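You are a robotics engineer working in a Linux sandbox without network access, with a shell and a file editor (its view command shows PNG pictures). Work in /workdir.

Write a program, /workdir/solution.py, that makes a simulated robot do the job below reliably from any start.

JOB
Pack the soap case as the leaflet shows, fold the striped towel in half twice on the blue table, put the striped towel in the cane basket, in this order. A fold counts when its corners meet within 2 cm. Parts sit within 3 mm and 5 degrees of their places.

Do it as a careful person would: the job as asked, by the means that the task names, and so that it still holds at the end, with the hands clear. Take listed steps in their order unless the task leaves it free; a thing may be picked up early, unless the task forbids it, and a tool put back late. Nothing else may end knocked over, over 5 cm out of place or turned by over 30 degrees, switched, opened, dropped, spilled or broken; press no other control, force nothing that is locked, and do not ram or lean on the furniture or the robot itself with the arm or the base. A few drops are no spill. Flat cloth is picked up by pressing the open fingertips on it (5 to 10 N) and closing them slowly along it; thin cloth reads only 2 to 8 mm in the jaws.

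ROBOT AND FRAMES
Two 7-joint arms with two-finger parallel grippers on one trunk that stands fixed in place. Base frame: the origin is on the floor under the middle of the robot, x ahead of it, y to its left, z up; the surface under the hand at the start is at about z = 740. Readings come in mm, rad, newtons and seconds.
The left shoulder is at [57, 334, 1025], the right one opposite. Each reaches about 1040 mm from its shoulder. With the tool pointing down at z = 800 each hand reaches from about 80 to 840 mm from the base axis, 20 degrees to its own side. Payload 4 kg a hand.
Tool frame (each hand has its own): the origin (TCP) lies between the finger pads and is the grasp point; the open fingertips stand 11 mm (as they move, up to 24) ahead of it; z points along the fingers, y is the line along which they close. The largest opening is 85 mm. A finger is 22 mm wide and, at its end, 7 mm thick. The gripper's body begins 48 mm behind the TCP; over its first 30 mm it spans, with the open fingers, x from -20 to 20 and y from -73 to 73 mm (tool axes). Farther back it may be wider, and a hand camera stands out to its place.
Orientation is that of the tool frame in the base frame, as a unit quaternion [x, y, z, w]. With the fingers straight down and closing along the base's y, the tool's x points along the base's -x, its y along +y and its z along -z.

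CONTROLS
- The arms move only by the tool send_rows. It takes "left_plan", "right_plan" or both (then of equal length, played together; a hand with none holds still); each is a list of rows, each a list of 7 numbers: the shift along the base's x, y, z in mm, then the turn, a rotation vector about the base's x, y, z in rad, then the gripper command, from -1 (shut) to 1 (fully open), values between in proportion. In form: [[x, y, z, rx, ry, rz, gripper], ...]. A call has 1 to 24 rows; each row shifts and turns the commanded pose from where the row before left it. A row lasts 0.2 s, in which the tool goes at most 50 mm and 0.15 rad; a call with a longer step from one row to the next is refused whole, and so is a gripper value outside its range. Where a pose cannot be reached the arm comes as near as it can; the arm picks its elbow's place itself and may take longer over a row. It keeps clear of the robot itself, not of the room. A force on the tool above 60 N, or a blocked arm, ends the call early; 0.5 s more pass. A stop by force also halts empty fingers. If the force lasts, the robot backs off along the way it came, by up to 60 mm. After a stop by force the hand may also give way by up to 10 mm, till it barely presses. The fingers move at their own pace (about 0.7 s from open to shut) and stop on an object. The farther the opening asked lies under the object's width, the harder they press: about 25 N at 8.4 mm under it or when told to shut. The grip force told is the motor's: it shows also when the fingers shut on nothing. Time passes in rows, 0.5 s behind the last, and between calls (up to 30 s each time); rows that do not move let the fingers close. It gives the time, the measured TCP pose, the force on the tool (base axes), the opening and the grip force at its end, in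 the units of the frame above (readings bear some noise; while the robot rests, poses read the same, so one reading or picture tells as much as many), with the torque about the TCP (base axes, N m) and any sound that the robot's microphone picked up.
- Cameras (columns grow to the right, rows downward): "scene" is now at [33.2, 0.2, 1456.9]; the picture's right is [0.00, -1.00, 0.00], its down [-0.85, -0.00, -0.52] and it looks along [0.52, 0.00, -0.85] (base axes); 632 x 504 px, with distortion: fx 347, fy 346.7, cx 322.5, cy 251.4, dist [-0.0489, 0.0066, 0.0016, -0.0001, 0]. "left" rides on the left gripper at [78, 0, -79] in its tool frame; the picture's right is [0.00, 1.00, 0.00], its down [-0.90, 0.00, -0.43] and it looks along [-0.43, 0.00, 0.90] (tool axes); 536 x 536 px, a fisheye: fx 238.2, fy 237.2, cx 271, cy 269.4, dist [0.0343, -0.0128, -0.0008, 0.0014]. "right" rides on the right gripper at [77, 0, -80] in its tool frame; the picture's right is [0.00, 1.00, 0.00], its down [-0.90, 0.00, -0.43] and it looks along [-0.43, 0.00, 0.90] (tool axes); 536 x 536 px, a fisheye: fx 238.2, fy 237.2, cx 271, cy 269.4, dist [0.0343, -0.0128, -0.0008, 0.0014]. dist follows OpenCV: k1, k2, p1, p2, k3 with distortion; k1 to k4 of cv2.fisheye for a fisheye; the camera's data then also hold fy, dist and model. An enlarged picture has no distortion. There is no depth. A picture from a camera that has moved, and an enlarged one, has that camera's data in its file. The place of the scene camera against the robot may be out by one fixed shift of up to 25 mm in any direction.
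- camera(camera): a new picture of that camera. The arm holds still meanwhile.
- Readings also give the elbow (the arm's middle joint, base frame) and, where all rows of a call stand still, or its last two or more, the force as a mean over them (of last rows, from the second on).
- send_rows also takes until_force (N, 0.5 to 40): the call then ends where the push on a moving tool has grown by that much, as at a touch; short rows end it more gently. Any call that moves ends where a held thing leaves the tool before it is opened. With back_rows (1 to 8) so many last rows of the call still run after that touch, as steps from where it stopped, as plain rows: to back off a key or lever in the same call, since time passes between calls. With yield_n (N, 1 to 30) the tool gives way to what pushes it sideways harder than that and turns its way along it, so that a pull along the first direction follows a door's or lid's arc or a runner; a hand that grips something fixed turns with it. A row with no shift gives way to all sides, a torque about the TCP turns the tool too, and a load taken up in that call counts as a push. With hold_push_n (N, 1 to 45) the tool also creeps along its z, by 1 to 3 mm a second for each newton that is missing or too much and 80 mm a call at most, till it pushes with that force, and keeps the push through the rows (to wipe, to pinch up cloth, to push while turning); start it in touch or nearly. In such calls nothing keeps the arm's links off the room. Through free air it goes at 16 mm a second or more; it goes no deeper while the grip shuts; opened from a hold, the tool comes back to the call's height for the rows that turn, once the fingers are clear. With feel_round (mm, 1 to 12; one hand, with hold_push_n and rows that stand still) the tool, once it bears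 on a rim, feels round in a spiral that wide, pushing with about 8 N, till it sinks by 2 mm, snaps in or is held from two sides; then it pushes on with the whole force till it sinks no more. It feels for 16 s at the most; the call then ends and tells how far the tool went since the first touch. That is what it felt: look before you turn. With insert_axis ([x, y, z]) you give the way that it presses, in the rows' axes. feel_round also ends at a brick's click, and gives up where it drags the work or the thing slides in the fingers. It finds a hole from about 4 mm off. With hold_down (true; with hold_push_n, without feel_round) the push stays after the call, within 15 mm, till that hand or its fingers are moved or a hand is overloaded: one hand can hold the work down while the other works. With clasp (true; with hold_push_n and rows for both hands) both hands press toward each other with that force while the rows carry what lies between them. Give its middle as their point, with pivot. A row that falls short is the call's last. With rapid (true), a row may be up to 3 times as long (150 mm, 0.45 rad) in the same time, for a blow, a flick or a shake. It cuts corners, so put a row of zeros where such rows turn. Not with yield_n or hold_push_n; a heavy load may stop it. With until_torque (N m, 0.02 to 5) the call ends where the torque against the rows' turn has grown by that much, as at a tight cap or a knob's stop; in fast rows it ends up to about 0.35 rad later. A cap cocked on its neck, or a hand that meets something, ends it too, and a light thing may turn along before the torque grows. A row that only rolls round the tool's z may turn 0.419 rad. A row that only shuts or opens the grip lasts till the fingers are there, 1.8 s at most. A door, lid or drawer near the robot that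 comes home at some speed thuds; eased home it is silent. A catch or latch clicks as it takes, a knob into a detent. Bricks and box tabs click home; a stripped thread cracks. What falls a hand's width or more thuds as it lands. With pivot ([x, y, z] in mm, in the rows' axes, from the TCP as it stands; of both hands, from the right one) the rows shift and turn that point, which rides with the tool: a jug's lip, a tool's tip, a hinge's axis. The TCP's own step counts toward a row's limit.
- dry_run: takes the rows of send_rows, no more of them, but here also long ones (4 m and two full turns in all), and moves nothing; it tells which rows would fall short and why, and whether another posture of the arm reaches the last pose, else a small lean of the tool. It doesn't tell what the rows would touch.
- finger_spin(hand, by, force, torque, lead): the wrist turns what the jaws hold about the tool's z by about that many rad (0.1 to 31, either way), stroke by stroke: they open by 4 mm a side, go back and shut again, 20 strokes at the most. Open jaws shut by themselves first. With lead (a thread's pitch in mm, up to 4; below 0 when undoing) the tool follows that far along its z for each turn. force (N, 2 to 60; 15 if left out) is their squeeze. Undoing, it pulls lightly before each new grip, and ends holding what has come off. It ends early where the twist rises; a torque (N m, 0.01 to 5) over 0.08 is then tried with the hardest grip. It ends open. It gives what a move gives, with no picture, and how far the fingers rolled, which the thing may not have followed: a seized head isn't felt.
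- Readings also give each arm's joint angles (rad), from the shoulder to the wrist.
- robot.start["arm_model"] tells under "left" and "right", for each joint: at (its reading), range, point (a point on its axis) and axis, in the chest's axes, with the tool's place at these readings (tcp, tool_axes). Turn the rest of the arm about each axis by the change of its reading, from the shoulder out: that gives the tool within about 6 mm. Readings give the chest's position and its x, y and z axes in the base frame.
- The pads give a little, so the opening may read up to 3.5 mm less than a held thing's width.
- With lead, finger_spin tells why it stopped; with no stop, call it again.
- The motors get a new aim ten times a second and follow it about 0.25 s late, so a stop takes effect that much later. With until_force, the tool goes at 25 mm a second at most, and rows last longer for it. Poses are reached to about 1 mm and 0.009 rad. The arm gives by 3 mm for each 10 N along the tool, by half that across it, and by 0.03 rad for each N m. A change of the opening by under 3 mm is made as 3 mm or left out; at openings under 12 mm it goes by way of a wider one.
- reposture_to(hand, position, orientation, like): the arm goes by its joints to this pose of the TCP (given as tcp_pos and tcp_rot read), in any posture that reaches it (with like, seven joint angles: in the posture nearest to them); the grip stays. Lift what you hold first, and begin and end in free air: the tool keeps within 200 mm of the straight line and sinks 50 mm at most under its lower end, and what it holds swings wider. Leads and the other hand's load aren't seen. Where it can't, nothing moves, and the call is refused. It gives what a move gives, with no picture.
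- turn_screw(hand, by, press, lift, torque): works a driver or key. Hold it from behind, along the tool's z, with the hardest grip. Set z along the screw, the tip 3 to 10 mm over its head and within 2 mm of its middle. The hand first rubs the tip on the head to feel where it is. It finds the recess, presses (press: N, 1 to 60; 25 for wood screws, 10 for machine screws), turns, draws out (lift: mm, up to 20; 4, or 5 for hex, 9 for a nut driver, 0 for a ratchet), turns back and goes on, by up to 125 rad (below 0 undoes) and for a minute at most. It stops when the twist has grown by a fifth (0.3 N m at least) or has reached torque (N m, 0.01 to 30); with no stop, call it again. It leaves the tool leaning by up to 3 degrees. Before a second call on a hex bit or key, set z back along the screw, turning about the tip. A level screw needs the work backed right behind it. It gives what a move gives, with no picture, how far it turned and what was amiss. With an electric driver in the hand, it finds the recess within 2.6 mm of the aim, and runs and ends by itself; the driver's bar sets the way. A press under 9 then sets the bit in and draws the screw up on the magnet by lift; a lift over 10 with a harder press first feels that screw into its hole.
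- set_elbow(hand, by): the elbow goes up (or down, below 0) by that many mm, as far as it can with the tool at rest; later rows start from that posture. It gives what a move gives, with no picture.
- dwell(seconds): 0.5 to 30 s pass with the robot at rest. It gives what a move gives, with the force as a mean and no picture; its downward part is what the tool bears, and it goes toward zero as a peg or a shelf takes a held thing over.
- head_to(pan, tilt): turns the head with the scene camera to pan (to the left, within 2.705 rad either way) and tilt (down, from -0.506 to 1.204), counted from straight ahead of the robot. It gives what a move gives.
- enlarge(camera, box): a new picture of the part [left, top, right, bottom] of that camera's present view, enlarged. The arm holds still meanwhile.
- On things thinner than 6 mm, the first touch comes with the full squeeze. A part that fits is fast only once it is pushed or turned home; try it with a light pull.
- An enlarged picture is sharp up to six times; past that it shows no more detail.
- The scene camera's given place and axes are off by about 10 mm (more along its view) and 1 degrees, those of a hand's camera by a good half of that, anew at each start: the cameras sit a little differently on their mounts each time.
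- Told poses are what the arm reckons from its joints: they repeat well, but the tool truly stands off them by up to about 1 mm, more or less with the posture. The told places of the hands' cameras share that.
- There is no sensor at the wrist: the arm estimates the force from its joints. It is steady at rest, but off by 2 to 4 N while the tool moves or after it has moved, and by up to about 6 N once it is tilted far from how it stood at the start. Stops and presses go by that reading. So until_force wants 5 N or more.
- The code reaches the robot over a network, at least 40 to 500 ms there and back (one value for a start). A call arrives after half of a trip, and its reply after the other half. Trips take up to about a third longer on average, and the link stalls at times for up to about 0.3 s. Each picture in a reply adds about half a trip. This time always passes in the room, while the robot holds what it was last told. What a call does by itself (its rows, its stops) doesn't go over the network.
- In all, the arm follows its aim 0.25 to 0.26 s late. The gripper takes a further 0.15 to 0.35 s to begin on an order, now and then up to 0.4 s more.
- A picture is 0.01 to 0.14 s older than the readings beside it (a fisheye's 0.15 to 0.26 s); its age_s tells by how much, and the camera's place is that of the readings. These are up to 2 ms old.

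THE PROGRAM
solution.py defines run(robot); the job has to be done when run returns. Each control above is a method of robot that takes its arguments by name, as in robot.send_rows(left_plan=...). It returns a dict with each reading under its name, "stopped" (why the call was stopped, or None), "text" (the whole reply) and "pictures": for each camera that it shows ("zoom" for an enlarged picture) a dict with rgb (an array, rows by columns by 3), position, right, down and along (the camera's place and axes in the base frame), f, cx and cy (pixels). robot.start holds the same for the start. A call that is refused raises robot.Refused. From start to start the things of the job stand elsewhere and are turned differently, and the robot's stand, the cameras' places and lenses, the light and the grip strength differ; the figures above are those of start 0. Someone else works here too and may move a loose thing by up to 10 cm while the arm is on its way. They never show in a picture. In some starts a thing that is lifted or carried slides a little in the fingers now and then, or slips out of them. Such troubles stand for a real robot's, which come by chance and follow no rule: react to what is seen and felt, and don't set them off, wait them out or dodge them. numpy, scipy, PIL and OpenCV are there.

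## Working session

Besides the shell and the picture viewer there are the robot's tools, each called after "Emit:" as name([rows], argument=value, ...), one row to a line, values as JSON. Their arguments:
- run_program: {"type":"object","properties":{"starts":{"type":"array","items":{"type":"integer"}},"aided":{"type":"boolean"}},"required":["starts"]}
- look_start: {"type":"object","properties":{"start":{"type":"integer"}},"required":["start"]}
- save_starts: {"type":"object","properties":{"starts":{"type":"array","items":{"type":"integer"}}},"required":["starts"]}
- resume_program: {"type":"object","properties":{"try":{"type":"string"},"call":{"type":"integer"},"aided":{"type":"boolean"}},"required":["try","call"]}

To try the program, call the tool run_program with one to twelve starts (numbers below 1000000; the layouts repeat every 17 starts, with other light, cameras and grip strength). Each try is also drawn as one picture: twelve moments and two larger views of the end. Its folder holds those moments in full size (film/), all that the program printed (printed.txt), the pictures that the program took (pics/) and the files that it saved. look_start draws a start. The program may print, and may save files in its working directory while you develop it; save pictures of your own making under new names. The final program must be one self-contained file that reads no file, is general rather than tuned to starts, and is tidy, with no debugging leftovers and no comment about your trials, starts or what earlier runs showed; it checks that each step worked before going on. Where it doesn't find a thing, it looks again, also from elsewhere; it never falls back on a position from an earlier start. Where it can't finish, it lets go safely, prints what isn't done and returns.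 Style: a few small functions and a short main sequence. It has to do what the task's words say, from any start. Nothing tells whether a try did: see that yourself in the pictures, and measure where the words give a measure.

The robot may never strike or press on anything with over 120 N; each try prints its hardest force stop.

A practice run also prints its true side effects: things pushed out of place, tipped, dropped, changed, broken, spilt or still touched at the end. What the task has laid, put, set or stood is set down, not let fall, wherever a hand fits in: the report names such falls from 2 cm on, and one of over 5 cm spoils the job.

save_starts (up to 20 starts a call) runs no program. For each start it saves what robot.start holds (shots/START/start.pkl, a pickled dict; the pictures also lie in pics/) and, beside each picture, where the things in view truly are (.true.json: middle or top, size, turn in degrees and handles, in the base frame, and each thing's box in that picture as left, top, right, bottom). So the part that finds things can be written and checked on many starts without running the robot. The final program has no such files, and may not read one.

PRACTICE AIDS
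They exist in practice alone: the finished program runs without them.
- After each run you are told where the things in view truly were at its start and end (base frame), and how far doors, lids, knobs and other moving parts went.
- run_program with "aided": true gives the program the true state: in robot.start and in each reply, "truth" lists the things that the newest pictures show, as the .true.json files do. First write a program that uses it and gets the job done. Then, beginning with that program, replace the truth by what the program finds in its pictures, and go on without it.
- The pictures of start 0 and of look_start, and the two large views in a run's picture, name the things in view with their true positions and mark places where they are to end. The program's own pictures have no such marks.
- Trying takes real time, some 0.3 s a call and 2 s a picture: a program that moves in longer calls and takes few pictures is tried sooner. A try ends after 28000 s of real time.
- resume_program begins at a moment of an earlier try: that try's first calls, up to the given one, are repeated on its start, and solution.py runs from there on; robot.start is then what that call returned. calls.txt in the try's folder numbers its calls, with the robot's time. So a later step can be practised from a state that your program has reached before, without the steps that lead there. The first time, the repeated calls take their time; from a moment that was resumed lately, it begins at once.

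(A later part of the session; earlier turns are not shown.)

View /workdir/my/a.png

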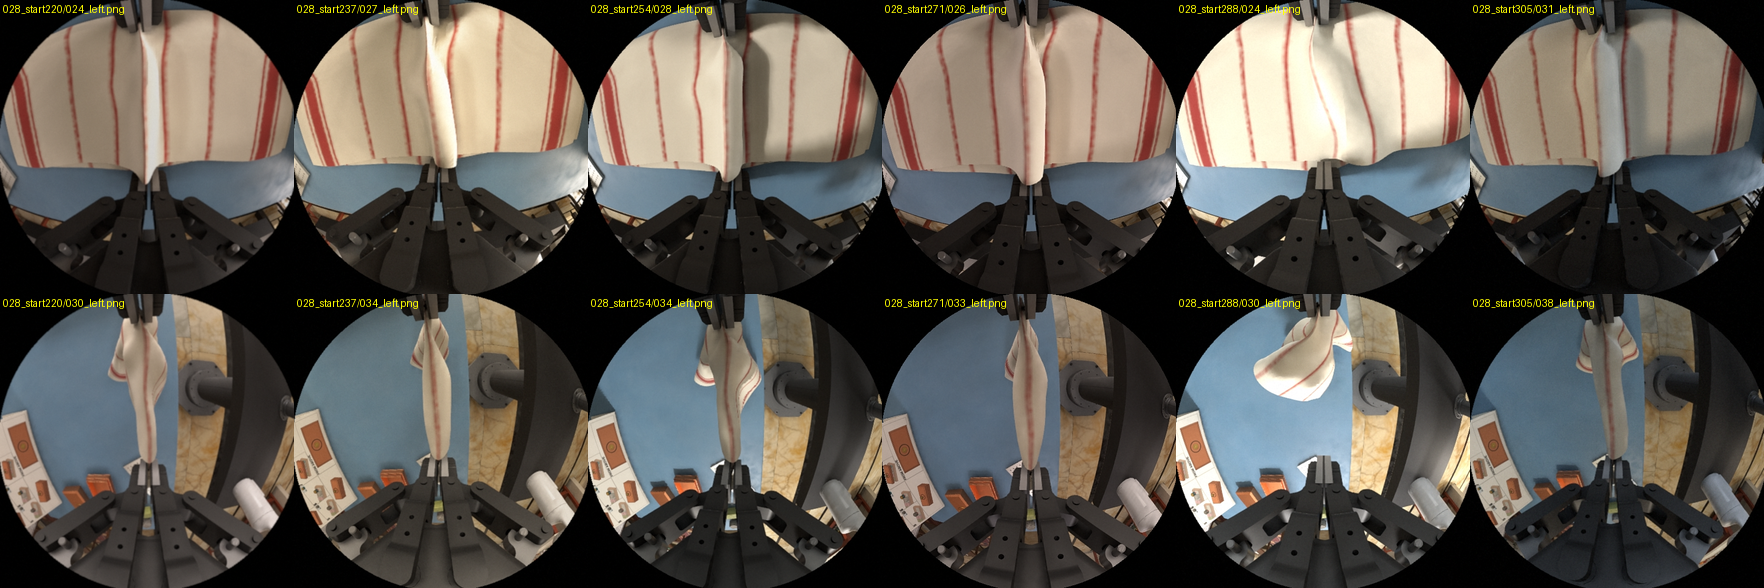

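```bash
cd /workdir; ls; wc -l dev/*.py; cat dev/base.py
```

```text
dev
my
pics
runs
shots
solution.py
start0
  343 dev/base.py
    7 dev/crop.py
   44 dev/e1.py
   38 dev/e2.py
    8 dev/e3.py
    8 dev/e4.py
   34 dev/fitleaf.py
   22 dev/kin.py
   38 dev/leaf.py
   15 dev/mont.py
   20 dev/rect.py
    4 dev/util.py
  581 total
import numpy as np, cv2
from scipy.spatial.transform import Rotation as Rot

DOWN = np.diag([-1.0, 1.0, -1.0])
def down(yaw): return Rot.from_euler('z', yaw).as_matrix() @ DOWN

class Bot:
    def __init__(s, robot):
        s.r = robot; s.last = robot.start
        s.grip = {h: robot.start[h+'_opening']/42.5-1 if robot.start[h+'_opening']<84 else 1.0 for h in ('left','right')}
    def pos(s, h): return np.array(s.last[h+'_tcp_pos'], float)
    def rot(s, h): return Rot.from_quat(s.last[h+'_tcp_rot']).as_matrix()
    def send(s, **kw):
        s.last = s.r.send_rows(**kw); return s.last
    def move(s, h, p=None, R=None, grip=None, step=45, settle=1, **kw):
        d = np.zeros(3) if p is None else np.array(p, float)-s.pos(h)
        w = np.zeros(3) if R is None else Rot.from_matrix(R @ s.rot(h).T).as_rotvec()
        if grip is not None: s.grip[h] = grip
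        n = int(max(1, np.ceil(np.linalg.norm(d)/step), np.ceil(np.linalg.norm(w)/0.14)))
        rows = [[*(d/n), *(w/n), s.grip[h]]]*n + [[0]*6+[s.grip[h]]]*settle
        rows = [[float(x) for x in r] for r in rows]
        for i in range(0, len(rows), 24):
            r = s.send(**{h+'_plan': rows[i:i+24]}, **kw)
            if r['stopped']: break
        return r

class View:
    def __init__(s, p):
        s.rgb = p.get('rgb'); s.C = np.array(p['position'], float)
        M = np.array([p['right'], p['down'], p['along']], float).T
        U, _, Vt = np.linalg.svd(M); s.R = U @ Vt
        s.f = np.array([p['f'], p.get('fy', p['f'])]); s.c = np.array([p['cx'], p['cy']])
        s.model = p.get('model'); s.dist = np.array(p.get('dist', [0]*5), float)
    def project(s, P):
        q = (np.asarray(P, float)-s.C) @ s.R
        if s.model == 'fisheye':
            r = np.hypot(q[..., 0], q[..., 1]); t = np.arctan2(r, q[..., 2]); k = s.dist
            td = t*(1+k[0]*t**2+k[1]*t**4+k[2]*t**6+k[3]*t**8)
            return q[..., :2]*(td/np.maximum(r, 1e-9))[..., None]*s.f+s.c
        x, y = q[..., 0]/q[..., 2], q[..., 1]/q[..., 2]
        if s.model:
            k1, k2, p1, p2, k3 = s.dist; r2 = x*x+y*y; g = 1+k1*r2+k2*r2**2+k3*r2**3
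            x, y = x*g+2*p1*x*y+p2*(r2+2*x*x), y*g+p1*(r2+2*y*y)+2*p2*x*y
        return np.stack([x, y], -1)*s.f+s.c
    def ray(s, uv):
        n = (np.asarray(uv, float)-s.c)/s.f
        if s.model == 'fisheye':
            td = np.maximum(np.hypot(n[..., 0], n[..., 1]), 1e-9); t = td.copy(); k = s.dist
            for _ in range(8): t = td/(1+k[0]*t**2+k[1]*t**4+k[2]*t**6+k[3]*t**8)
            d = np.concatenate([n*(np.sin(t)/td)[..., None], np.cos(t)[..., None]], -1)
        else:
            if s.model: n = cv2.undistortPoints(n.reshape(-1, 1, 2), np.eye(3), s.dist).reshape(n.shape)
            d = np.concatenate([n, np.ones(n.shape[:-1]+(1,))], -1)
        return d @ s.R.T
    def on_plane(s, uv, z):
        d = s.ray(uv); return s.C+d*((z-s.C[2])/d[..., 2])[..., None]

def zoom(robot, v, cam, P, half):
    u = v.project(P)
    return robot.enlarge(camera=cam, box=[int(round(x)) for x in (u[0]-half, u[1]-half, u[0]+half, u[1]+half)])

def truth(b, name, cam='scene'):
    r = b.r.camera(camera=cam)
    return next((t for t in r['truth'] if t['name'] == name), None)
def op(mm): return float(np.clip(mm/42.5-1, -1, 1))
def go(b, tg, step=45, settle=1, rstep=0.14, **kw):
    """tg: hand -> list of (p,R,grip) waypoints"""
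    cur = {h: (b.pos(h), b.rot(h)) for h in tg}; plans = {h: [] for h in tg}
    for k in range(len(next(iter(tg.values())))):
        dw = {}
        for h in tg:
            p, R, g = tg[h][k]; p = cur[h][0] if p is None else np.array(p, float); R = cur[h][1] if R is None else R
            dw[h] = (p-cur[h][0], Rot.from_matrix(R @ cur[h][1].T).as_rotvec()); cur[h] = (p, R)
            if g is not None: b.grip[h] = g
        n = int(max(max(1, np.ceil(np.linalg.norm(d)/step), np.ceil(np.linalg.norm(w)/rstep)) for d, w in dw.values()))
        for h, (d, w) in dw.items(): plans[h] += [[*(d/n).tolist(), *(w/n).tolist(), b.grip[h]]]*n
    for h in tg: plans[h] += [[0]*6+[b.grip[h]]]*settle
    for i in range(0, len(plans[h]), 24):
        r = b.send(**{h+'_plan': p[i:i+24] for h, p in plans.items()}, **kw)
        if r['stopped']: print('STOP', r['stopped'][:90]); break
    return r
def show(b, tag, hs=('left', 'right')):
    r = b.last
    print(tag, r['time'], (r['stopped'] or '')[:60], *[f"| {h[0]} z{r[h+'_tcp_pos'][2]} o{r[h+'_opening']} g{r[h+'_grip_force']}" for h in hs])
def start_no():
    import os, re
    return os.getcwd()
def corners(b):
    t = truth(b, 'striped towel'); c = np.array(t['own_corners'])
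    print('   corners', c.astype(int).tolist(), 'top', t['top_z'], 'open', t['lies_open']); return c
H=('left','right'); Z=np.array([0,0,1.])
at=lambda p,z:np.array([p[0],p[1],z])
import builtins, os
def print(*a, **k):
    with open('log.txt', 'a') as f: builtins.print(*a, file=f, **k)
START = int(os.getcwd().split('start')[-1].split('_')[0]) if 'start' in os.getcwd() else 0
LIKE = [-0.36, 0.37, -0.6, 1.62, 0.22, 1.21, 1.29]
SG = {'left': 1, 'right': -1}
def home(b):
    for h in H:
        b.last = b.r.reposture_to(hand=h, position=[480, 300*SG[h], 1000], orientation=Rot.from_matrix(down(SG[h]*np.pi/2)).as_quat().tolist(), like=LIKE)

def unit(v): v=np.array([v[0],v[1],0.]); return v/np.linalg.norm(v)
def ang(v): return np.arctan2(v[1],v[0])
def tilt(d, a):
    """fingers lean to point along horizontal d"""
    return Rot.from_rotvec(np.cross(d, Z)*a).as_matrix()
def pinch(b, P, R, o, F=7, n=10):
    hs = list(P)
    tip = lambda h, z: at(P[h], z)-R[h][:, 2]*22
    go(b, {h: [(tip(h, 840), R[h], op(o)), (tip(h, 752), None, None)] for h in hs})
    b.send(**{h+'_plan': [[0]*6+[op(o)]]*8 for h in hs}, hold_push_n=F); show(b, 'touch', hs)
    b.send(**{h+'_plan': [[0]*6+[op(x)] for x in list(np.linspace(o, 0, n))+[0, 0]] for h in hs}, hold_push_n=F)
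    for h in hs: b.grip[h] = -1
    show(b, 'pinch', hs)
def lay(b, P, R, d, L, lean=0.35, over=1.15, zend=749, rel=40, z0=740):
    hs = list(P); top = z0+L+12
    ss = np.linspace(0, 1, 9)[1:]
    def pose(h, s):
        Q = tilt(-d, lean*s) @ R[h]
        return at(P[h]+d*L*over*s, top+(zend-top)*s)-Q[:, 2]*24, Q, None
    go(b, {h: [pose(h, s) for s in ss] for h in hs}, step=25); show(b, 'laid', hs)
    corners(b); b.r.camera(camera=hs[-1])
    go(b, {h: [(None, None, op(rel))] for h in hs}, settle=3)
    go(b, {h: [(b.pos(h)+d*30+Z*15, None, None), (b.pos(h)+d*20+Z*110, R[h], None)] for h in hs}, step=25)
    c = corners(b); b.r.camera(camera=hs[-1]); return c
def hang(b, P, R, L):
    hs = list(P)
    go(b, {h: [(b.pos(h)+Z*60, None, None), (at(P[h], 740+L+12)-R[h][:, 2]*24, R[h], None)] for h in hs}, step=20, settle=3); show(b, 'lift', hs)
    corners(b); b.r.camera(camera=hs[-1])
def spread(c): return round(max(np.linalg.norm(p-q) for p in c for q in c))
class Abort(Exception): pass
def run(robot):
    try: main(robot)
    except Abort: pass
def arrive(b, hs, want, tag):
    for h in hs:
        e = np.linalg.norm(b.pos(h)-want[h])
        if e > 12:
            print('   SHORT', tag, h, round(e), b.pos(h), b.last[h+'_joint angles']); raise Abort()
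def go2(b, tg, tag='', **kw):
    r = go(b, tg, **kw)
    if r['stopped'] and 'left the tool' in r['stopped']:
        r = go(b, {h: [tg[h][-1]] for h in tg}, **kw)
    w = {h: [p for p, _, _ in tg[h] if p is not None] for h in tg}
    arrive(b, [h for h in w if w[h]], {h: w[h][-1] for h in w if w[h]}, tag)
    return r
def tipto(P, z, R, k=22): return at(P, z)-R[:, 2]*k
def cs(b, tag, pic=None):
    t = truth(b, 'striped towel'); c = np.array(t['own_corners'])
    print('  ', tag, *['%d,%d,%d' % (p[0], p[1], p[2]-741) for p in c], 'top', int(t['top_z']-741), 'open', t['lies_open'], 'spread', spread(c))
    if pic: b.r.camera(camera=pic)
    return c
def hover(b, P, R, o, z=752):
    go2(b, {h: [(tipto(P[h], 830, R[h]), R[h], op(o[h] if isinstance(o, dict) else o)), (tipto(P[h], z[h] if isinstance(z, dict) else z, R[h]), None, None)] for h in P}, 'hover')
def press_close(b, hs, o, F=7, n=10):
    b.send(**{h+'_plan': [[0]*6+[op(o)]]*8 for h in hs}, hold_push_n=F)
    b.send(**{h+'_plan': [[0]*6+[op(x)] for x in list(np.linspace(o, 0, n))+[0, 0]] for h in hs}, hold_push_n=F)
    for h in hs: b.grip[h] = -1
    show(b, 'pinch', hs)
def lift(b, P, R, L, shift=np.zeros(3), z0=740):
    go2(b, {h: [(b.pos(h)+Z*30, None, None)] for h in P}, 'lift0', step=15, settle=0)
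    go2(b, {h: [(tipto(P[h], z0+L+5, R[h], 24), R[h], None)] for h in P}, 'lift', step=20, settle=2)
    if np.linalg.norm(shift) > 0:
        go2(b, {h: [(tipto(P[h]+shift, z0+L+5, R[h], 24), R[h], None)] for h in P}, 'shift', step=20, settle=3)
    show(b, 'hang', list(P)); return {h: P[h]+shift for h in P}
def lay2(b, P, R, d, L, lean=0.35, over=1.15, zend=749, rel=40, z0=740):
    hs = list(P); top = z0+L+5
    def pose(h, s):
        Q = tilt(-d, lean*s) @ R[h]
        return tipto(P[h]+d*L*over*s, top+(zend-top)*s, Q, 24), Q, None
    go2(b, {h: [pose(h, s) for s in np.linspace(0, 1, 9)[1:]] for h in hs}, 'lay', step=25)
    cs(b, 'laid')
    go(b, {h: [(None, None, op(rel))] for h in hs}, settle=3)
    go2(b, {h: [(b.pos(h)+d*30+Z*15, None, None), (b.pos(h)+d*10+Z*130, R[h], None)] for h in hs}, 'up', step=25)
def rz(a): return Rot.from_euler('z', a).as_matrix()
def liftrot(b, P, R, L, a, C2):
    C = np.mean([P[h] for h in P], 0); C = at(C, 0); C2 = at(C2, 0)
    go2(b, {h: [(b.pos(h)+Z*30, None, None)] for h in P}, 'lift0', step=15, settle=0)
    def pose(h, s, z):
        Q = rz(a*s) @ R[h]; return tipto(C+(C2-C)*s+rz(a*s) @ (at(P[h], 0)-C), z, Q, 24), Q, None
    go2(b, {h: [pose(h, s, 740+(L+5)*z) for s, z in [(0, .5), (.25, .7), (.5, .85), (.75, .95), (1, 1)]] for h in P}, 'liftrot', step=20, rstep=.08, settle=3)
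    show(b, 'hang', list(P))
    return {h: C2+rz(a) @ (at(P[h], 0)-C) for h in P}, {h: rz(a) @ R[h] for h in P}
def lay3(b, P, R, d, L, lean=0.35, zend=749, z0=740, drag=25):
    """hanging length L below the fingertips; graze first"""
    hs = list(P)
    path = [(0, L+12), (25, L-2), (55, L-20)]+[(55+(L-55+30+drag)*s, (L-20)+(zend-z0-L+20)*s) for s in np.linspace(0, 1, 7)[1:]]
    def pose(h, x, z):
        Q = tilt(-d, lean*x/path[-1][0]) @ R[h]; return tipto(P[h]+d*x, z0+z, Q, 24), Q, None
    go2(b, {h: [pose(h, x, z) for x, z in path] for h in hs}, 'lay', step=20)
def leave(b, hs, R, d, rel=40):
    go(b, {h: [(None, None, op(rel))] for h in hs}, settle=3)
    go2(b, {h: [(b.pos(h)+d*30+Z*15, None, None), (b.pos(h)+d*10+Z*130, R[h], None)] for h in hs}, 'up', step=25)
def slide_grip(b, hs, o0, o1, d, F=7, n=10, touch=True):
    """change the opening, shifting by d * half the change in closing"""
    if touch: b.send(**{h+'_plan': [[0]*6+[op(o0)]]*8 for h in hs}, hold_push_n=F)
    s = (np.array(d, float)*(o0-o1)/2/n).tolist()
    b.send(**{h+'_plan': [s+[0, 0, 0, op(x)] for x in np.linspace(o0, o1, n+1)[1:]]+[[0]*6+[op(o1)]]*2 for h in hs}, hold_push_n=F)
    for h in hs: b.grip[h] = op(o1)
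    show(b, 'grip', hs)
def foldA(b, robot, xend=400):
    T = {t['name']: t for t in robot.start['truth']}; c = np.array(T['striped towel']['own_corners'])
    nl, nr, fr, fl = c
    ey = unit(nl+fl-nr-fr); ex = np.cross(ey, Z); yaw = ang(ex)
    R = {'left': down(yaw+np.pi/2), 'right': down(yaw-np.pi/2)}
    P = {'left': (fl+nl)/2-ey*28, 'right': (fr+nr)/2+ey*28}
    hover(b, P, R, 60); press_close(b, H, 60)
    P = lift(b, P, R, 120, ex*(xend+165-c[:, 0].mean())); cs(b, 'hang1')
    lay3(b, P, R, -ex, 109); leave(b, H, R, -ex); c = cs(b, 'FOLD1')
    print('   pairs', np.linalg.norm(c[0]-c[3]).round(), np.linalg.norm(c[1]-c[2]).round())
    return c, ex, ey, yaw
def pinch2(b, hs, o, F=7, d=(0, 0, 0), step=6):
    b.send(**{h+'_plan': [[0]*6+[op(o)]]*8 for h in hs}, hold_push_n=F)
    os_ = list(np.linspace(o, 15, int(round((o-15)/step))+1))+[0]
    rows = [(np.array(d, float)*(p-max(q, 4))/2).tolist()+[0, 0, 0, op(q)] for p, q in zip(os_, os_[1:])]+[[0]*6+[-1]]*3
    b.send(**{h+'_plan': rows for h in hs}, hold_push_n=F)
    for h in hs: b.grip[h] = -1
    show(b, 'pinch', hs)
def foldA(b, robot, xend=590, inset=15, F=7, o=60, off=0):
    T = {t['name']: t for t in robot.start['truth']}; c = np.array(T['striped towel']['own_corners'])
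    nl, nr, fr, fl = c
    ey = unit(nl+fl-nr-fr); ex = np.cross(ey, Z); yaw = ang(ex)
    R = {'left': down(yaw+np.pi/2), 'right': down(yaw-np.pi/2)}
    P = {'left': (fl+nl)/2-ey*(inset+6)+ex*off, 'right': (fr+nr)/2+ey*(inset-6)+ex*off}
    hover(b, P, R, o); pinch2(b, H, o, F)
    P = lift(b, P, R, 132, ex*(xend-175-c[:, 0].mean())); cs(b, 'hang1')
    lay3(b, P, R, ex, 120); leave(b, H, R, ex); c = cs(b, 'FOLD1')
    print('   pairs', (c[3]-c[0])[:2], (c[2]-c[1])[:2])
    return c, ex, ey, yaw
def liftrot2(b, P, R, L, a, C2, prof=((0, .3), (.05, .55), (.15, .8), (.3, 1), (.5, 1), (.75, 1), (1, 1))):
    C = np.mean([P[h] for h in P], 0); C = at(C, 0); C2 = at(C2, 0)
    go2(b, {h: [(b.pos(h)+Z*30, None, None)] for h in P}, 'lift0', step=15, settle=0)
    def pose(h, s, z):
        Q = rz(a*s) @ R[h]; return tipto(C+(C2-C)*s+rz(a*s) @ (at(P[h], 0)-C), z, Q, 24), Q, None
    go2(b, {h: [pose(h, s, 740+(L+5)*z) for s, z in prof] for h in P}, 'liftrot', step=20, rstep=.1, settle=3)
    show(b, 'hang', list(P))
    return {h: C2+rz(a) @ (at(P[h], 0)-C) for h in P}, {h: rz(a) @ R[h] for h in P}
def foldB(b, robot, c, ex, ey, yaw, hx=-4, tx=128, o=50, F=7, off=-6, L=180, zend=751, drag=25, lean=.35):
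    M=c.mean(0)+ey*off
    R={'left':tilt(ex,.1)@down(yaw+np.pi),'right':tilt(-ex,.1)@down(yaw-np.pi)}
    P={'left':M+ex*hx,'right':M+ex*tx}
    go(b,{'left':[(at(P['left']+ey*130,880),down(yaw+2.4),None),(None,R['left'],None)],'right':[(at(P['right']-ey*130,880),down(yaw-2.4),None),(None,R['right'],None)]})
    hover(b,P,R,o); pinch2(b,H,o,F); cs(b,'pinched','left')
    P,R=liftrot2(b,P,R,200,-np.pi/2-yaw,[430,-80]); cs(b,'hang2','left')
    ex=np.array([1.,0,0]); lay3(b,P,R,ex,L,zend=zend,drag=drag,lean=lean); leave(b,H,R,ex); c=cs(b,'FOLD2','left')
    return c
def foldB(b, robot, c, ex, ey, yaw, hx=-4, tx=128, o=50, F=7, oh=-6, ot=-6, L=180, zend=751, drag=25, lean=.2):
    M=c.mean(0)
    R={'left':tilt(ex,.1)@down(yaw+np.pi),'right':tilt(-ex,.1)@down(yaw-np.pi)}
    P={'left':M+ex*hx+ey*oh,'right':M+ex*tx+ey*ot}
    go(b,{'left':[(at(P['left']+ey*130,880),down(yaw+2.4),None),(None,R['left'],None)],'right':[(at(P['right']-ey*130,880),down(yaw-2.4),None),(None,R['right'],None)]})
    hover(b,P,R,o); pinch2(b,H,o,F); cs(b,'pinched','left')
    P,R=liftrot2(b,P,R,200,-np.pi/2-yaw,[410,-30]); cs(b,'hang2','left')
    ex=np.array([1.,0,0]); lay3(b,P,R,ex,L,zend=zend,drag=drag,lean=lean); leave(b,H,R,ex); c=cs(b,'FOLD2','left')
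    return c
def press(b, hs, rows, F):
    """rows with hold_push, continuing after spurious stops"""
    import re
    while rows:
        r = b.send(**{h+'_plan': rows[:24] for h in hs}, hold_push_n=F); n = 24
        if r['stopped']:
            m = re.search(r'row (\d+)', r['stopped']); n = int(m.group(1)) if m else 24
            if 'left the tool' not in r['stopped']: print('STOP', r['stopped'][:80]); return
        rows = rows[n:]
def pinch2(b, hs, o, F=7, d=(0, 0, 0), step=6):
    press(b, hs, [[0]*6+[op(o)]]*8, F)
    os_ = list(np.linspace(o, 15, int(round((o-15)/step))+1))+[0]
    rows = [(np.array(d, float)*(p-max(q, 4))/2).tolist()+[0, 0, 0, op(q)] for p, q in zip(os_, os_[1:])]+[[0]*6+[-1]]*3
    press(b, hs, rows, F)
    for h in hs: b.grip[h] = -1
    show(b, 'pinch', hs)
def jog(b, h, E, d, push, yaw, o=70, F=6):
    """outer finger's face starts at E and moves by push along d; the inner one stays"""
    R = {h: down(yaw)}; A = at(E, 0)+d*o/2
    hover(b, {h: A}, R, o, z=748)
    press(b, [h], [[0]*6+[op(o)]]*6, F); n = int(np.ceil(push/5))
    press(b, [h], [(d*push/n/2).tolist()+[0, 0, 0, op(x)] for x in np.linspace(o, o-push, n+1)[1:]]+[[0]*6+[op(o-push)]]*3, F)
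    b.grip[h] = op(o-push); cs(b, 'pushed', h)
    go(b, {h: [(b.pos(h)+Z*8-d*4, None, op(o-push+8)), (b.pos(h)+Z*90, None, None)]}, step=15); return cs(b, 'free', h)
def foldA(b, robot, xend=590, inset=10, F=7, o=50, off=0, yend=None):
    T = {t['name']: t for t in robot.start['truth']}; c = np.array(T['striped towel']['own_corners'])
    nl, nr, fr, fl = c
    ey = unit(nl+fl-nr-fr); ex = np.cross(ey, Z); yaw = ang(ex)
    R = {'left': down(yaw+np.pi/2), 'right': down(yaw-np.pi/2)}
    P = {'left': (fl+nl)/2-ey*(inset+6)+ex*off, 'right': (fr+nr)/2+ey*(inset-6)+ex*off}
    hover(b, P, R, o); pinch2(b, H, o, F)
    P = lift(b, P, R, 132, ex*(xend-175-c[:, 0].mean())+ey*(0 if yend is None else yend-c[:, 1].mean()))
    lay3(b, P, R, ex, 120); leave(b, H, R, ex); c = cs(b, 'FOLD1')
    return c, ex, ey, yaw
def drag(b, h, A, d, yaw, o=50, F=3):
    R = {h: down(yaw)}; hover(b, {h: at(A, 0)}, R, o, z=756)
    press(b, [h], [[0]*6+[op(o)]]*8, F); n = int(np.ceil(np.linalg.norm(d)/4)); z=b.pos(h)[2]
    press(b, [h], [(np.array(d)/n).tolist()+[0, 0, 0, op(o)]]*n+[[0]*6+[op(o)]]*2, F); cs(b, f'dragged z{z} {b.pos(h)[2]}')
    go(b, {h: [(b.pos(h)+Z*70, None, None)]}, step=15); return cs(b, 'free', h)
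def run(robot):
    try: main(robot)
    except Abort: pass
    robot.head_to(pan=2.6, tilt=-.4)
def rel(b, tag, d=np.array([1.,0,0])):
    t = truth(b, 'striped towel'); c = np.array(t['own_corners']); m = c.mean(0); e = np.cross(Z, d)
    print('  ', tag, ' '.join('%s(%d,%d,%d)' % (n, round((p-m)@d), round((p-m)@e), p[2]-741) for n, p in zip(('NL','NR','FR','FL'), c)), 'at %d,%d'%tuple(m[:2]), 'top', int(t['top_z']-741), 'S', spread(c)); return c
def path(b, P, R, d, pts, lean=0., step=20, tiltz=0, tag='lay'):
    def pose(h, x, z, tz=0):
        Q = tilt(-d, lean*x/pts[-1][0]) @ R[h]; return tipto(P[h]+d*x, 740+z+(tz if h=='left' else -tz)/2, Q, 24), Q, None
    go2(b, {h: [pose(h, *p) for p in pts] for h in P}, tag, step=step)
def hangB(b, robot, c, ex, ey, yaw, hx=-12, tx=128, o=50, F=7, oh=-6, ot=-6):
    M=c.mean(0)
    R={'left':tilt(ex,.1)@down(yaw+np.pi),'right':tilt(-ex,.1)@down(yaw-np.pi)}
    P={'left':M+ex*hx+ey*oh,'right':M+ex*tx+ey*ot}
    go(b,{'left':[(at(P['left']+ey*130,880),down(yaw+2.4),None),(None,R['left'],None)],'right':[(at(P['right']-ey*130,880),down(yaw-2.4),None),(None,R['right'],None)]})
    hover(b,P,R,o); pinch2(b,H,o,F); cs(b,'pinched','left')
    P,R=liftrot2(b,P,R,200,-np.pi/2-yaw,[420,-30]); rel(b,'hang2'); robot.camera(camera='left')
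    return P,R
def transfer(b, robot, E, o=56, out=6, F=8, sl=1, lean=.2):
    X=np.array([1.,0,0]); h='right'; R={h:down(-np.pi/2)}
    hover(b,{h:at(E,0)-X*(o/2-out)},R,o); pinch2(b,[h],o,F,-X*sl); rel(b,'grasp'); robot.camera(camera=h)
    P={h:b.pos(h)}
    path(b,P,R,-X,[(0,20),(15,60),(60,130),(110,200),(120,240)]); show(b,'hang3',[h]); rel(b,'hang3'); robot.camera(camera='left')
    t=truth(b,'hamam basket') or next(t for t in robot.start['truth'] if t['name']=='hamam basket')
    C=at(t['top'],0); a=np.radians(t['yaw']+90); d=rz(a)@X; R={h:rz(a)@R[h]}
    go2(b,{h:[(tipto(C-d*175,1000,R[h],24),R[h],None)]},'over',step=25,settle=3)
    path(b,{h:C},R,d,[(-175,150),(50,80),(105,16)],lean); rel(b,'inbasket',d); robot.camera(camera=h)
    go(b,{h:[(None,None,op(36))]},settle=3); go(b,{h:[(b.pos(h)+d*10+Z*50,None,None),(b.pos(h)-d*60+Z*150,R[h],None)]},step=20)
    rel(b,'END',d); robot.camera(camera=h)
def firm(b, hs):
    for k in range(3):
        if all(b.last[h+'_grip_force'] > 14 for h in hs): break
        b.send(**{h+'_plan': [[0, 0, 1, 0, 0, 0, -1]]+[[0]*6+[-1]]*4 for h in hs}); show(b, 'firm', hs)
def hangB(b, robot, c, ex, ey, yaw, gap=1.5, lh=0., o=44, F=7, oh=0, tx=122, ot=-6, lt=.2, seq=0, ow=50):
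    M=c.mean(0); Nh=(c[0]+c[1])/2+ex*3.5; Fs=(c[2]+c[3])/2+ey*2.5
    A=ex*(Nh@ex-gap-11)+ey*(Fs@ey+oh)
    R={'left':tilt(ex,lh)@down(yaw+np.pi-.06),'right':tilt(-ex,lt)@down(yaw-np.pi)}
    P={'left':A,'right':M+ex*tx+ey*ot}
    go(b,{'left':[(at(P['left']+ey*130,880),down(yaw+2.4),None),(None,R['left'],None)],'right':[(at(P['right']-ey*130,880),down(yaw-2.4),None),(None,R['right'],None)]})
    if seq==0:
        hover(b,P,R,o); pinch2(b,H,o,F)
    else:
        hover(b,P,R,{'left':o,'right':ow},{'left':752,'right':790}); pinch2(b,['left'],o,F)
        go2(b,{'right':[(tipto(P['right'],752,R['right']),None,None)]}); pinch2(b,['right'],ow,F)
    firm(b,H); robot.camera(camera='left')
    P,R=liftrot2(b,P,R,200,-np.pi/2-yaw,[420,-30]); rel(b,'hang2'); robot.camera(camera='left')
    return P,R
```

```bash
cd /workdir; cat dev/e3.py; echo ------; cat dev/e4.py; echo -----; cat dev/util.py dev/mont.py dev/rect.py dev/crop.py; ls runs | tail -20
```

```text
def main(robot):
    b=Bot(robot); home(b); V=START//17%12
    v=[dict(),dict(lh=-.04,o=50),dict(seq=1),dict(gap=3.5,oh=2),dict(gap=0,o=40),dict(seq=1,lh=-.04,gap=2.5,o=48,F=9)][V%6]
    print('V',V,v)
    c,ex,ey,yaw=foldA(b,robot,590)
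    P,R=hangB(b,robot,c,ex,ey,yaw,**v); X=np.array([1.,0,0])
    path(b,P,R,X,[(-95,205),(-95,120),(170,60),(220,11)],.2); rel(b,'laid')
    leave(b,H,R,X); c=rel(b,'FOLD2'); robot.camera(camera='left')
------
def main(robot):
    b=Bot(robot); X=np.array([1.,0,0]); Y=np.array([0,1.,0])
    go(b,{'left':[([450,330,950],down(1.5),None)],'right':[(None,down(-np.pi),None)]})
    c=cs(b,'start')
    c=drag(b,'right',c[1]+[30,-50,0],[-12,0,0],-np.pi,F=2)
    c=drag(b,'right',c[1]+[30,-50,0],[0,-15,0],-np.pi,F=2)
    c=drag(b,'right',c[1]+[30,-50,0],[-12,0,0],-np.pi,F=4)
    c=drag(b,'right',c[1]+[30,-50,0],[0,15,0],-np.pi,F=4)
-----
import json, numpy as np
from PIL import Image
def loadpic(f):
    p=json.load(open(f.replace('.png','.json'))); p['rgb']=np.array(Image.open(f).convert('RGB')); return p
import sys,glob
from PIL import Image, ImageDraw
def mont(fs,out,cols=3,scale=1.0):
    ims=[Image.open(f).convert('RGB') for f in fs]
    w=int(max(i.width for i in ims)*scale); h=int(max(i.height for i in ims)*scale)
    rows=(len(ims)+cols-1)//cols
    M=Image.new('RGB',(w*cols,h*rows))
    for k,(i,f) in enumerate(zip(ims,fs)):
        i=i.resize((int(i.width*scale),int(i.height*scale)),Image.LANCZOS)
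        ImageDraw.Draw(i).text((3,3),'/'.join(f.split('/')[-3:]).replace('pics/',''),fill=(255,255,0))
        M.paste(i,(w*(k%cols),h*(k//cols)))
    M.save(out)
if __name__=='__main__':
    out,cols,scale=sys.argv[1],int(sys.argv[2]),float(sys.argv[3])
    mont(sys.argv[4:],out,cols,scale)
import sys; sys.path.insert(0,'/workdir/dev')
import numpy as np, cv2
from base import View
from util import loadpic
def rect(f,x0,x1,y0,y1,s=2,z=742,grid=20):
    v=View(loadpic(f)); X,Y=np.meshgrid(np.arange(x1,x0,-1/s),np.arange(y1,y0,-1/s),indexing='ij')
    uv=v.project(np.stack([X,Y,np.full_like(X,z)],-1)).astype(np.float32)
    im=cv2.remap(v.rgb,uv[...,0],uv[...,1],cv2.INTER_CUBIC)
    if grid:
        for x in range(int(np.ceil(x0/grid))*grid,int(x1),grid):
            r=int((x1-x)*s); im[r-1:r,::6]=0; cv2.putText(im,str(x),(0,r),0,.35,(0,255,0))
        for y in range(int(np.ceil(y0/grid))*grid,int(y1),grid):
            c=int((y1-y)*s); im[::6,c-1:c]=0
            if y%(2*grid)==0: cv2.putText(im,str(y),(c,10),0,.35,(0,255,0))
    return im
if __name__=='__main__':
    out,cols,box=sys.argv[1],int(sys.argv[2]),[float(x) for x in sys.argv[3].split(',')]
    ims=[rect(f,*box) for f in sys.argv[4:]]
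    while len(ims)%cols: ims.append(ims[0]*0)
    cv2.imwrite(out,np.vstack([np.hstack(ims[i:i+cols]) for i in range(0,len(ims),cols)])[...,::-1])
import sys
from PIL import Image
out,cols,sc=sys.argv[1],int(sys.argv[2]),float(sys.argv[3]);box=[int(x) for x in sys.argv[4].split(',')]
ims=[Image.open(f).convert('RGB').crop(box) for f in sys.argv[5:]]
w,h=int(ims[0].width*sc),int(ims[0].height*sc);M=Image.new('RGB',(w*cols,h*((len(ims)+cols-1)//cols)))
for k,i in enumerate(ims): M.paste(i.resize((w,h),Image.LANCZOS),(w*(k%cols),h*(k//cols)))
M.save(out)
024_start254
024_start271
025_start220
025_start237
025_start254
025_start271
026_start220
026_start237
026_start254
026_start271
026_start288
026_start305
027_start220
027_start228
028_start220
028_start237
028_start254
028_start271
028_start288
028_start305
```

```bash
cd /workdir; for d in runs/024_* runs/025_* runs/028_*; do echo $d; grep -E "^V|FOLD|hang2|laid" $d/log.txt | cut -c1-150; done
```

```text
runs/024_start220
V 0 -12 -6 -6
   FOLD1 473,142,1 466,-260,1 473,-273,0 476,128,0 top 16 open 0.54 spread 415
   hang2 NL(10,12,19) NR(-8,-3,24) FR(-8,-4,17) FL(8,-4,21) at 416,17 top 222 S 24
   FOLD2 NL(30,25,0) NR(-16,-19,0) FR(-10,-16,0) FL(-4,9,0) at 429,22 top 33 S 64
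runs/024_start237
V 1 -12 -3 -3
   FOLD1 474,141,1 468,-261,1 474,-271,0 478,126,0 top 16 open 0.54 spread 412
   hang2 NL(11,2,20) NR(-11,-6,25) FR(-9,1,19) FL(9,3,23) at 420,15 top 226 S 24
   FOLD2 NL(10,6,0) NR(-9,-3,3) FR(-10,-6,1) FL(8,3,0) at 433,10 top 33 S 23
runs/024_start254
V 2 -9 -6 -6
   FOLD1 473,140,1 467,-261,1 472,-272,0 476,126,0 top 16 open 0.55 spread 412
   hang2 NL(2,5,22) NR(-2,9,41) FR(-2,-5,18) FL(1,-8,22) at 428,28 top 221 S 27
   FOLD2 NL(20,10,0) NR(-10,6,12) FR(-13,-12,1) FL(3,-4,0) at 446,29 top 29 S 40
runs/024_start271
V 3 -15 -6 -6
   FOLD1 473,141,1 468,-261,1 476,-273,0 476,125,0 top 17 open 0.55 spread 414
   hang2 NL(11,4,21) NR(-10,-8,26) FR(-9,2,19) FL(9,3,22) at 418,15 top 226 S 25
   FOLD2 NL(18,9,0) NR(-2,2,7) FR(-9,-9,3) FL(-7,-2,0) at 439,16 top 39 S 33
runs/025_start220
V 0 -15 -6 -6
   FOLD1 472,140,1 468,-261,1 472,-271,0 477,126,0 top 16 open 0.54 spread 411
   hang2 NL(14,8,0) NR(-52,9,10) FR(4,-26,0) FL(34,9,0) at 449,-112 top 225 S 87
   FOLD2 NL(-1,15,0) NR(28,18,17) FR(-11,-41,14) FL(-15,7,9) at 439,-117 top 39 S 71
runs/025_start237
V 1 -15 -3 -3
   FOLD1 472,140,1 469,-262,1 473,-272,0 476,125,0 top 16 open 0.55 spread 412
   hang2 NL(10,6,19) NR(-10,-6,24) FR(-9,-3,17) FL(8,3,22) at 416,14 top 225 S 24
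   FOLD2 NL(7,15,0) NR(-6,-7,2) FR(-9,-7,0) FL(7,-1,2) at 470,9 top 29 S 27
runs/025_start254
V 2 -18 -6 -6
   FOLD1 473,141,1 468,-261,1 473,-271,0 477,126,0 top 16 open 0.54 spread 412
   hang2 NL(18,22,0) NR(-54,-4,9) FR(5,-33,0) FL(30,15,0) at 444,-116 top 217 S 87
   FOLD2 NL(18,46,0) NR(-41,14,0) FR(-30,-98,5) FL(54,38,0) at 473,-99 top 38 S 161
runs/025_start271
V 3 -15 -6 -6
   FOLD1 473,141,1 468,-261,1 476,-273,0 476,125,0 top 17 open 0.55 spread 414
   hang2 NL(6,-11,0) NR(-52,64,13) FR(10,-52,0) FL(36,0,0) at 436,-94 top 225 S 132
   FOLD2 NL(1,26,2) NR(31,102,10) FR(-14,-84,15) FL(-17,-43,13) at 459,-76 top 35 S 191
runs/028_start220
V 0 {}
   FOLD1 472,140,1 468,-261,1 472,-271,0 477,126,0 top 16 open 0.54 spread 411
   hang2 NL(6,3,22) NR(-11,-4,26) FR(2,0,18) FL(4,0,21) at 421,15 top 224 S 19
   laid NL(5,0,0) NR(-2,4,2) FR(-4,10,0) FL(2,-14,1) at 462,15 top 31 S 25
runs/028_start237
V 1 {'lh': -0.04, 'o': 50}
   FOLD1 472,140,1 469,-262,1 473,-272,0 476,125,0 top 16 open 0.55 spread 412
   hang2 NL(10,10,21) NR(-8,-2,26) FR(-6,-2,20) FL(6,-6,20) at 417,26 top 222 S 23
   laid NL(3,15,0) NR(-2,-6,4) FR(-2,-1,2) FL(1,-7,1) at 461,17 top 29 S 22
runs/028_start254
V 2 {'seq': 1}
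   FOLD1 473,140,1 467,-261,1 472,-272,0 476,126,0 top 16 open 0.55 spread 412
   hang2 NL(12,2,22) NR(-15,-8,26) FR(-5,4,20) FL(7,2,22) at 418,14 top 226 S 29
   laid NL(4,-8,0) NR(-2,6,2) FR(-5,14,0) FL(3,-12,1) at 462,11 top 34 S 27
runs/028_start271
V 3 {'gap': 3.5, 'oh': 2}
   FOLD1 473,140,1 468,-262,1 474,-274,0 475,126,0 top 17 open 0.54 spread 414
   hang2 NL(8,13,22) NR(-6,-4,26) FR(-4,-5,18) FL(3,-3,21) at 422,27 top 223 S 22
   laid NL(3,15,0) NR(-2,-7,5) FR(-3,-4,3) FL(2,-4,1) at 459,28 top 29 S 23
runs/028_start288
V 4 {'gap': 0, 'o': 40}
   FOLD1 473,142,1 467,-260,1 472,-271,0 476,129,0 top 17 open 0.54 spread 413
   hang2 NL(16,6,0) NR(-30,53,5) FR(4,-57,0) FL(10,-2,0) at 437,-83 top 220 S 115
   laid NL(6,10,0) NR(24,78,0) FR(-22,-63,4) FL(-8,-26,0) at 442,-66 top 35 S 148
runs/028_start305
V 5 {'seq': 1, 'lh': -0.04, 'gap': 2.5, 'o': 48, 'F': 9}
   FOLD1 473,141,1 467,-260,1 474,-271,0 477,126,0 top 16 open 0.55 spread 412
   hang2 NL(11,0,20) NR(-11,0,30) FR(-10,2,19) FL(9,-4,22) at 417,13 top 226 S 24
   laid NL(2,-9,0) NR(0,9,2) FR(-5,11,0) FL(3,-10,1) at 462,6 top 33 S 22
```

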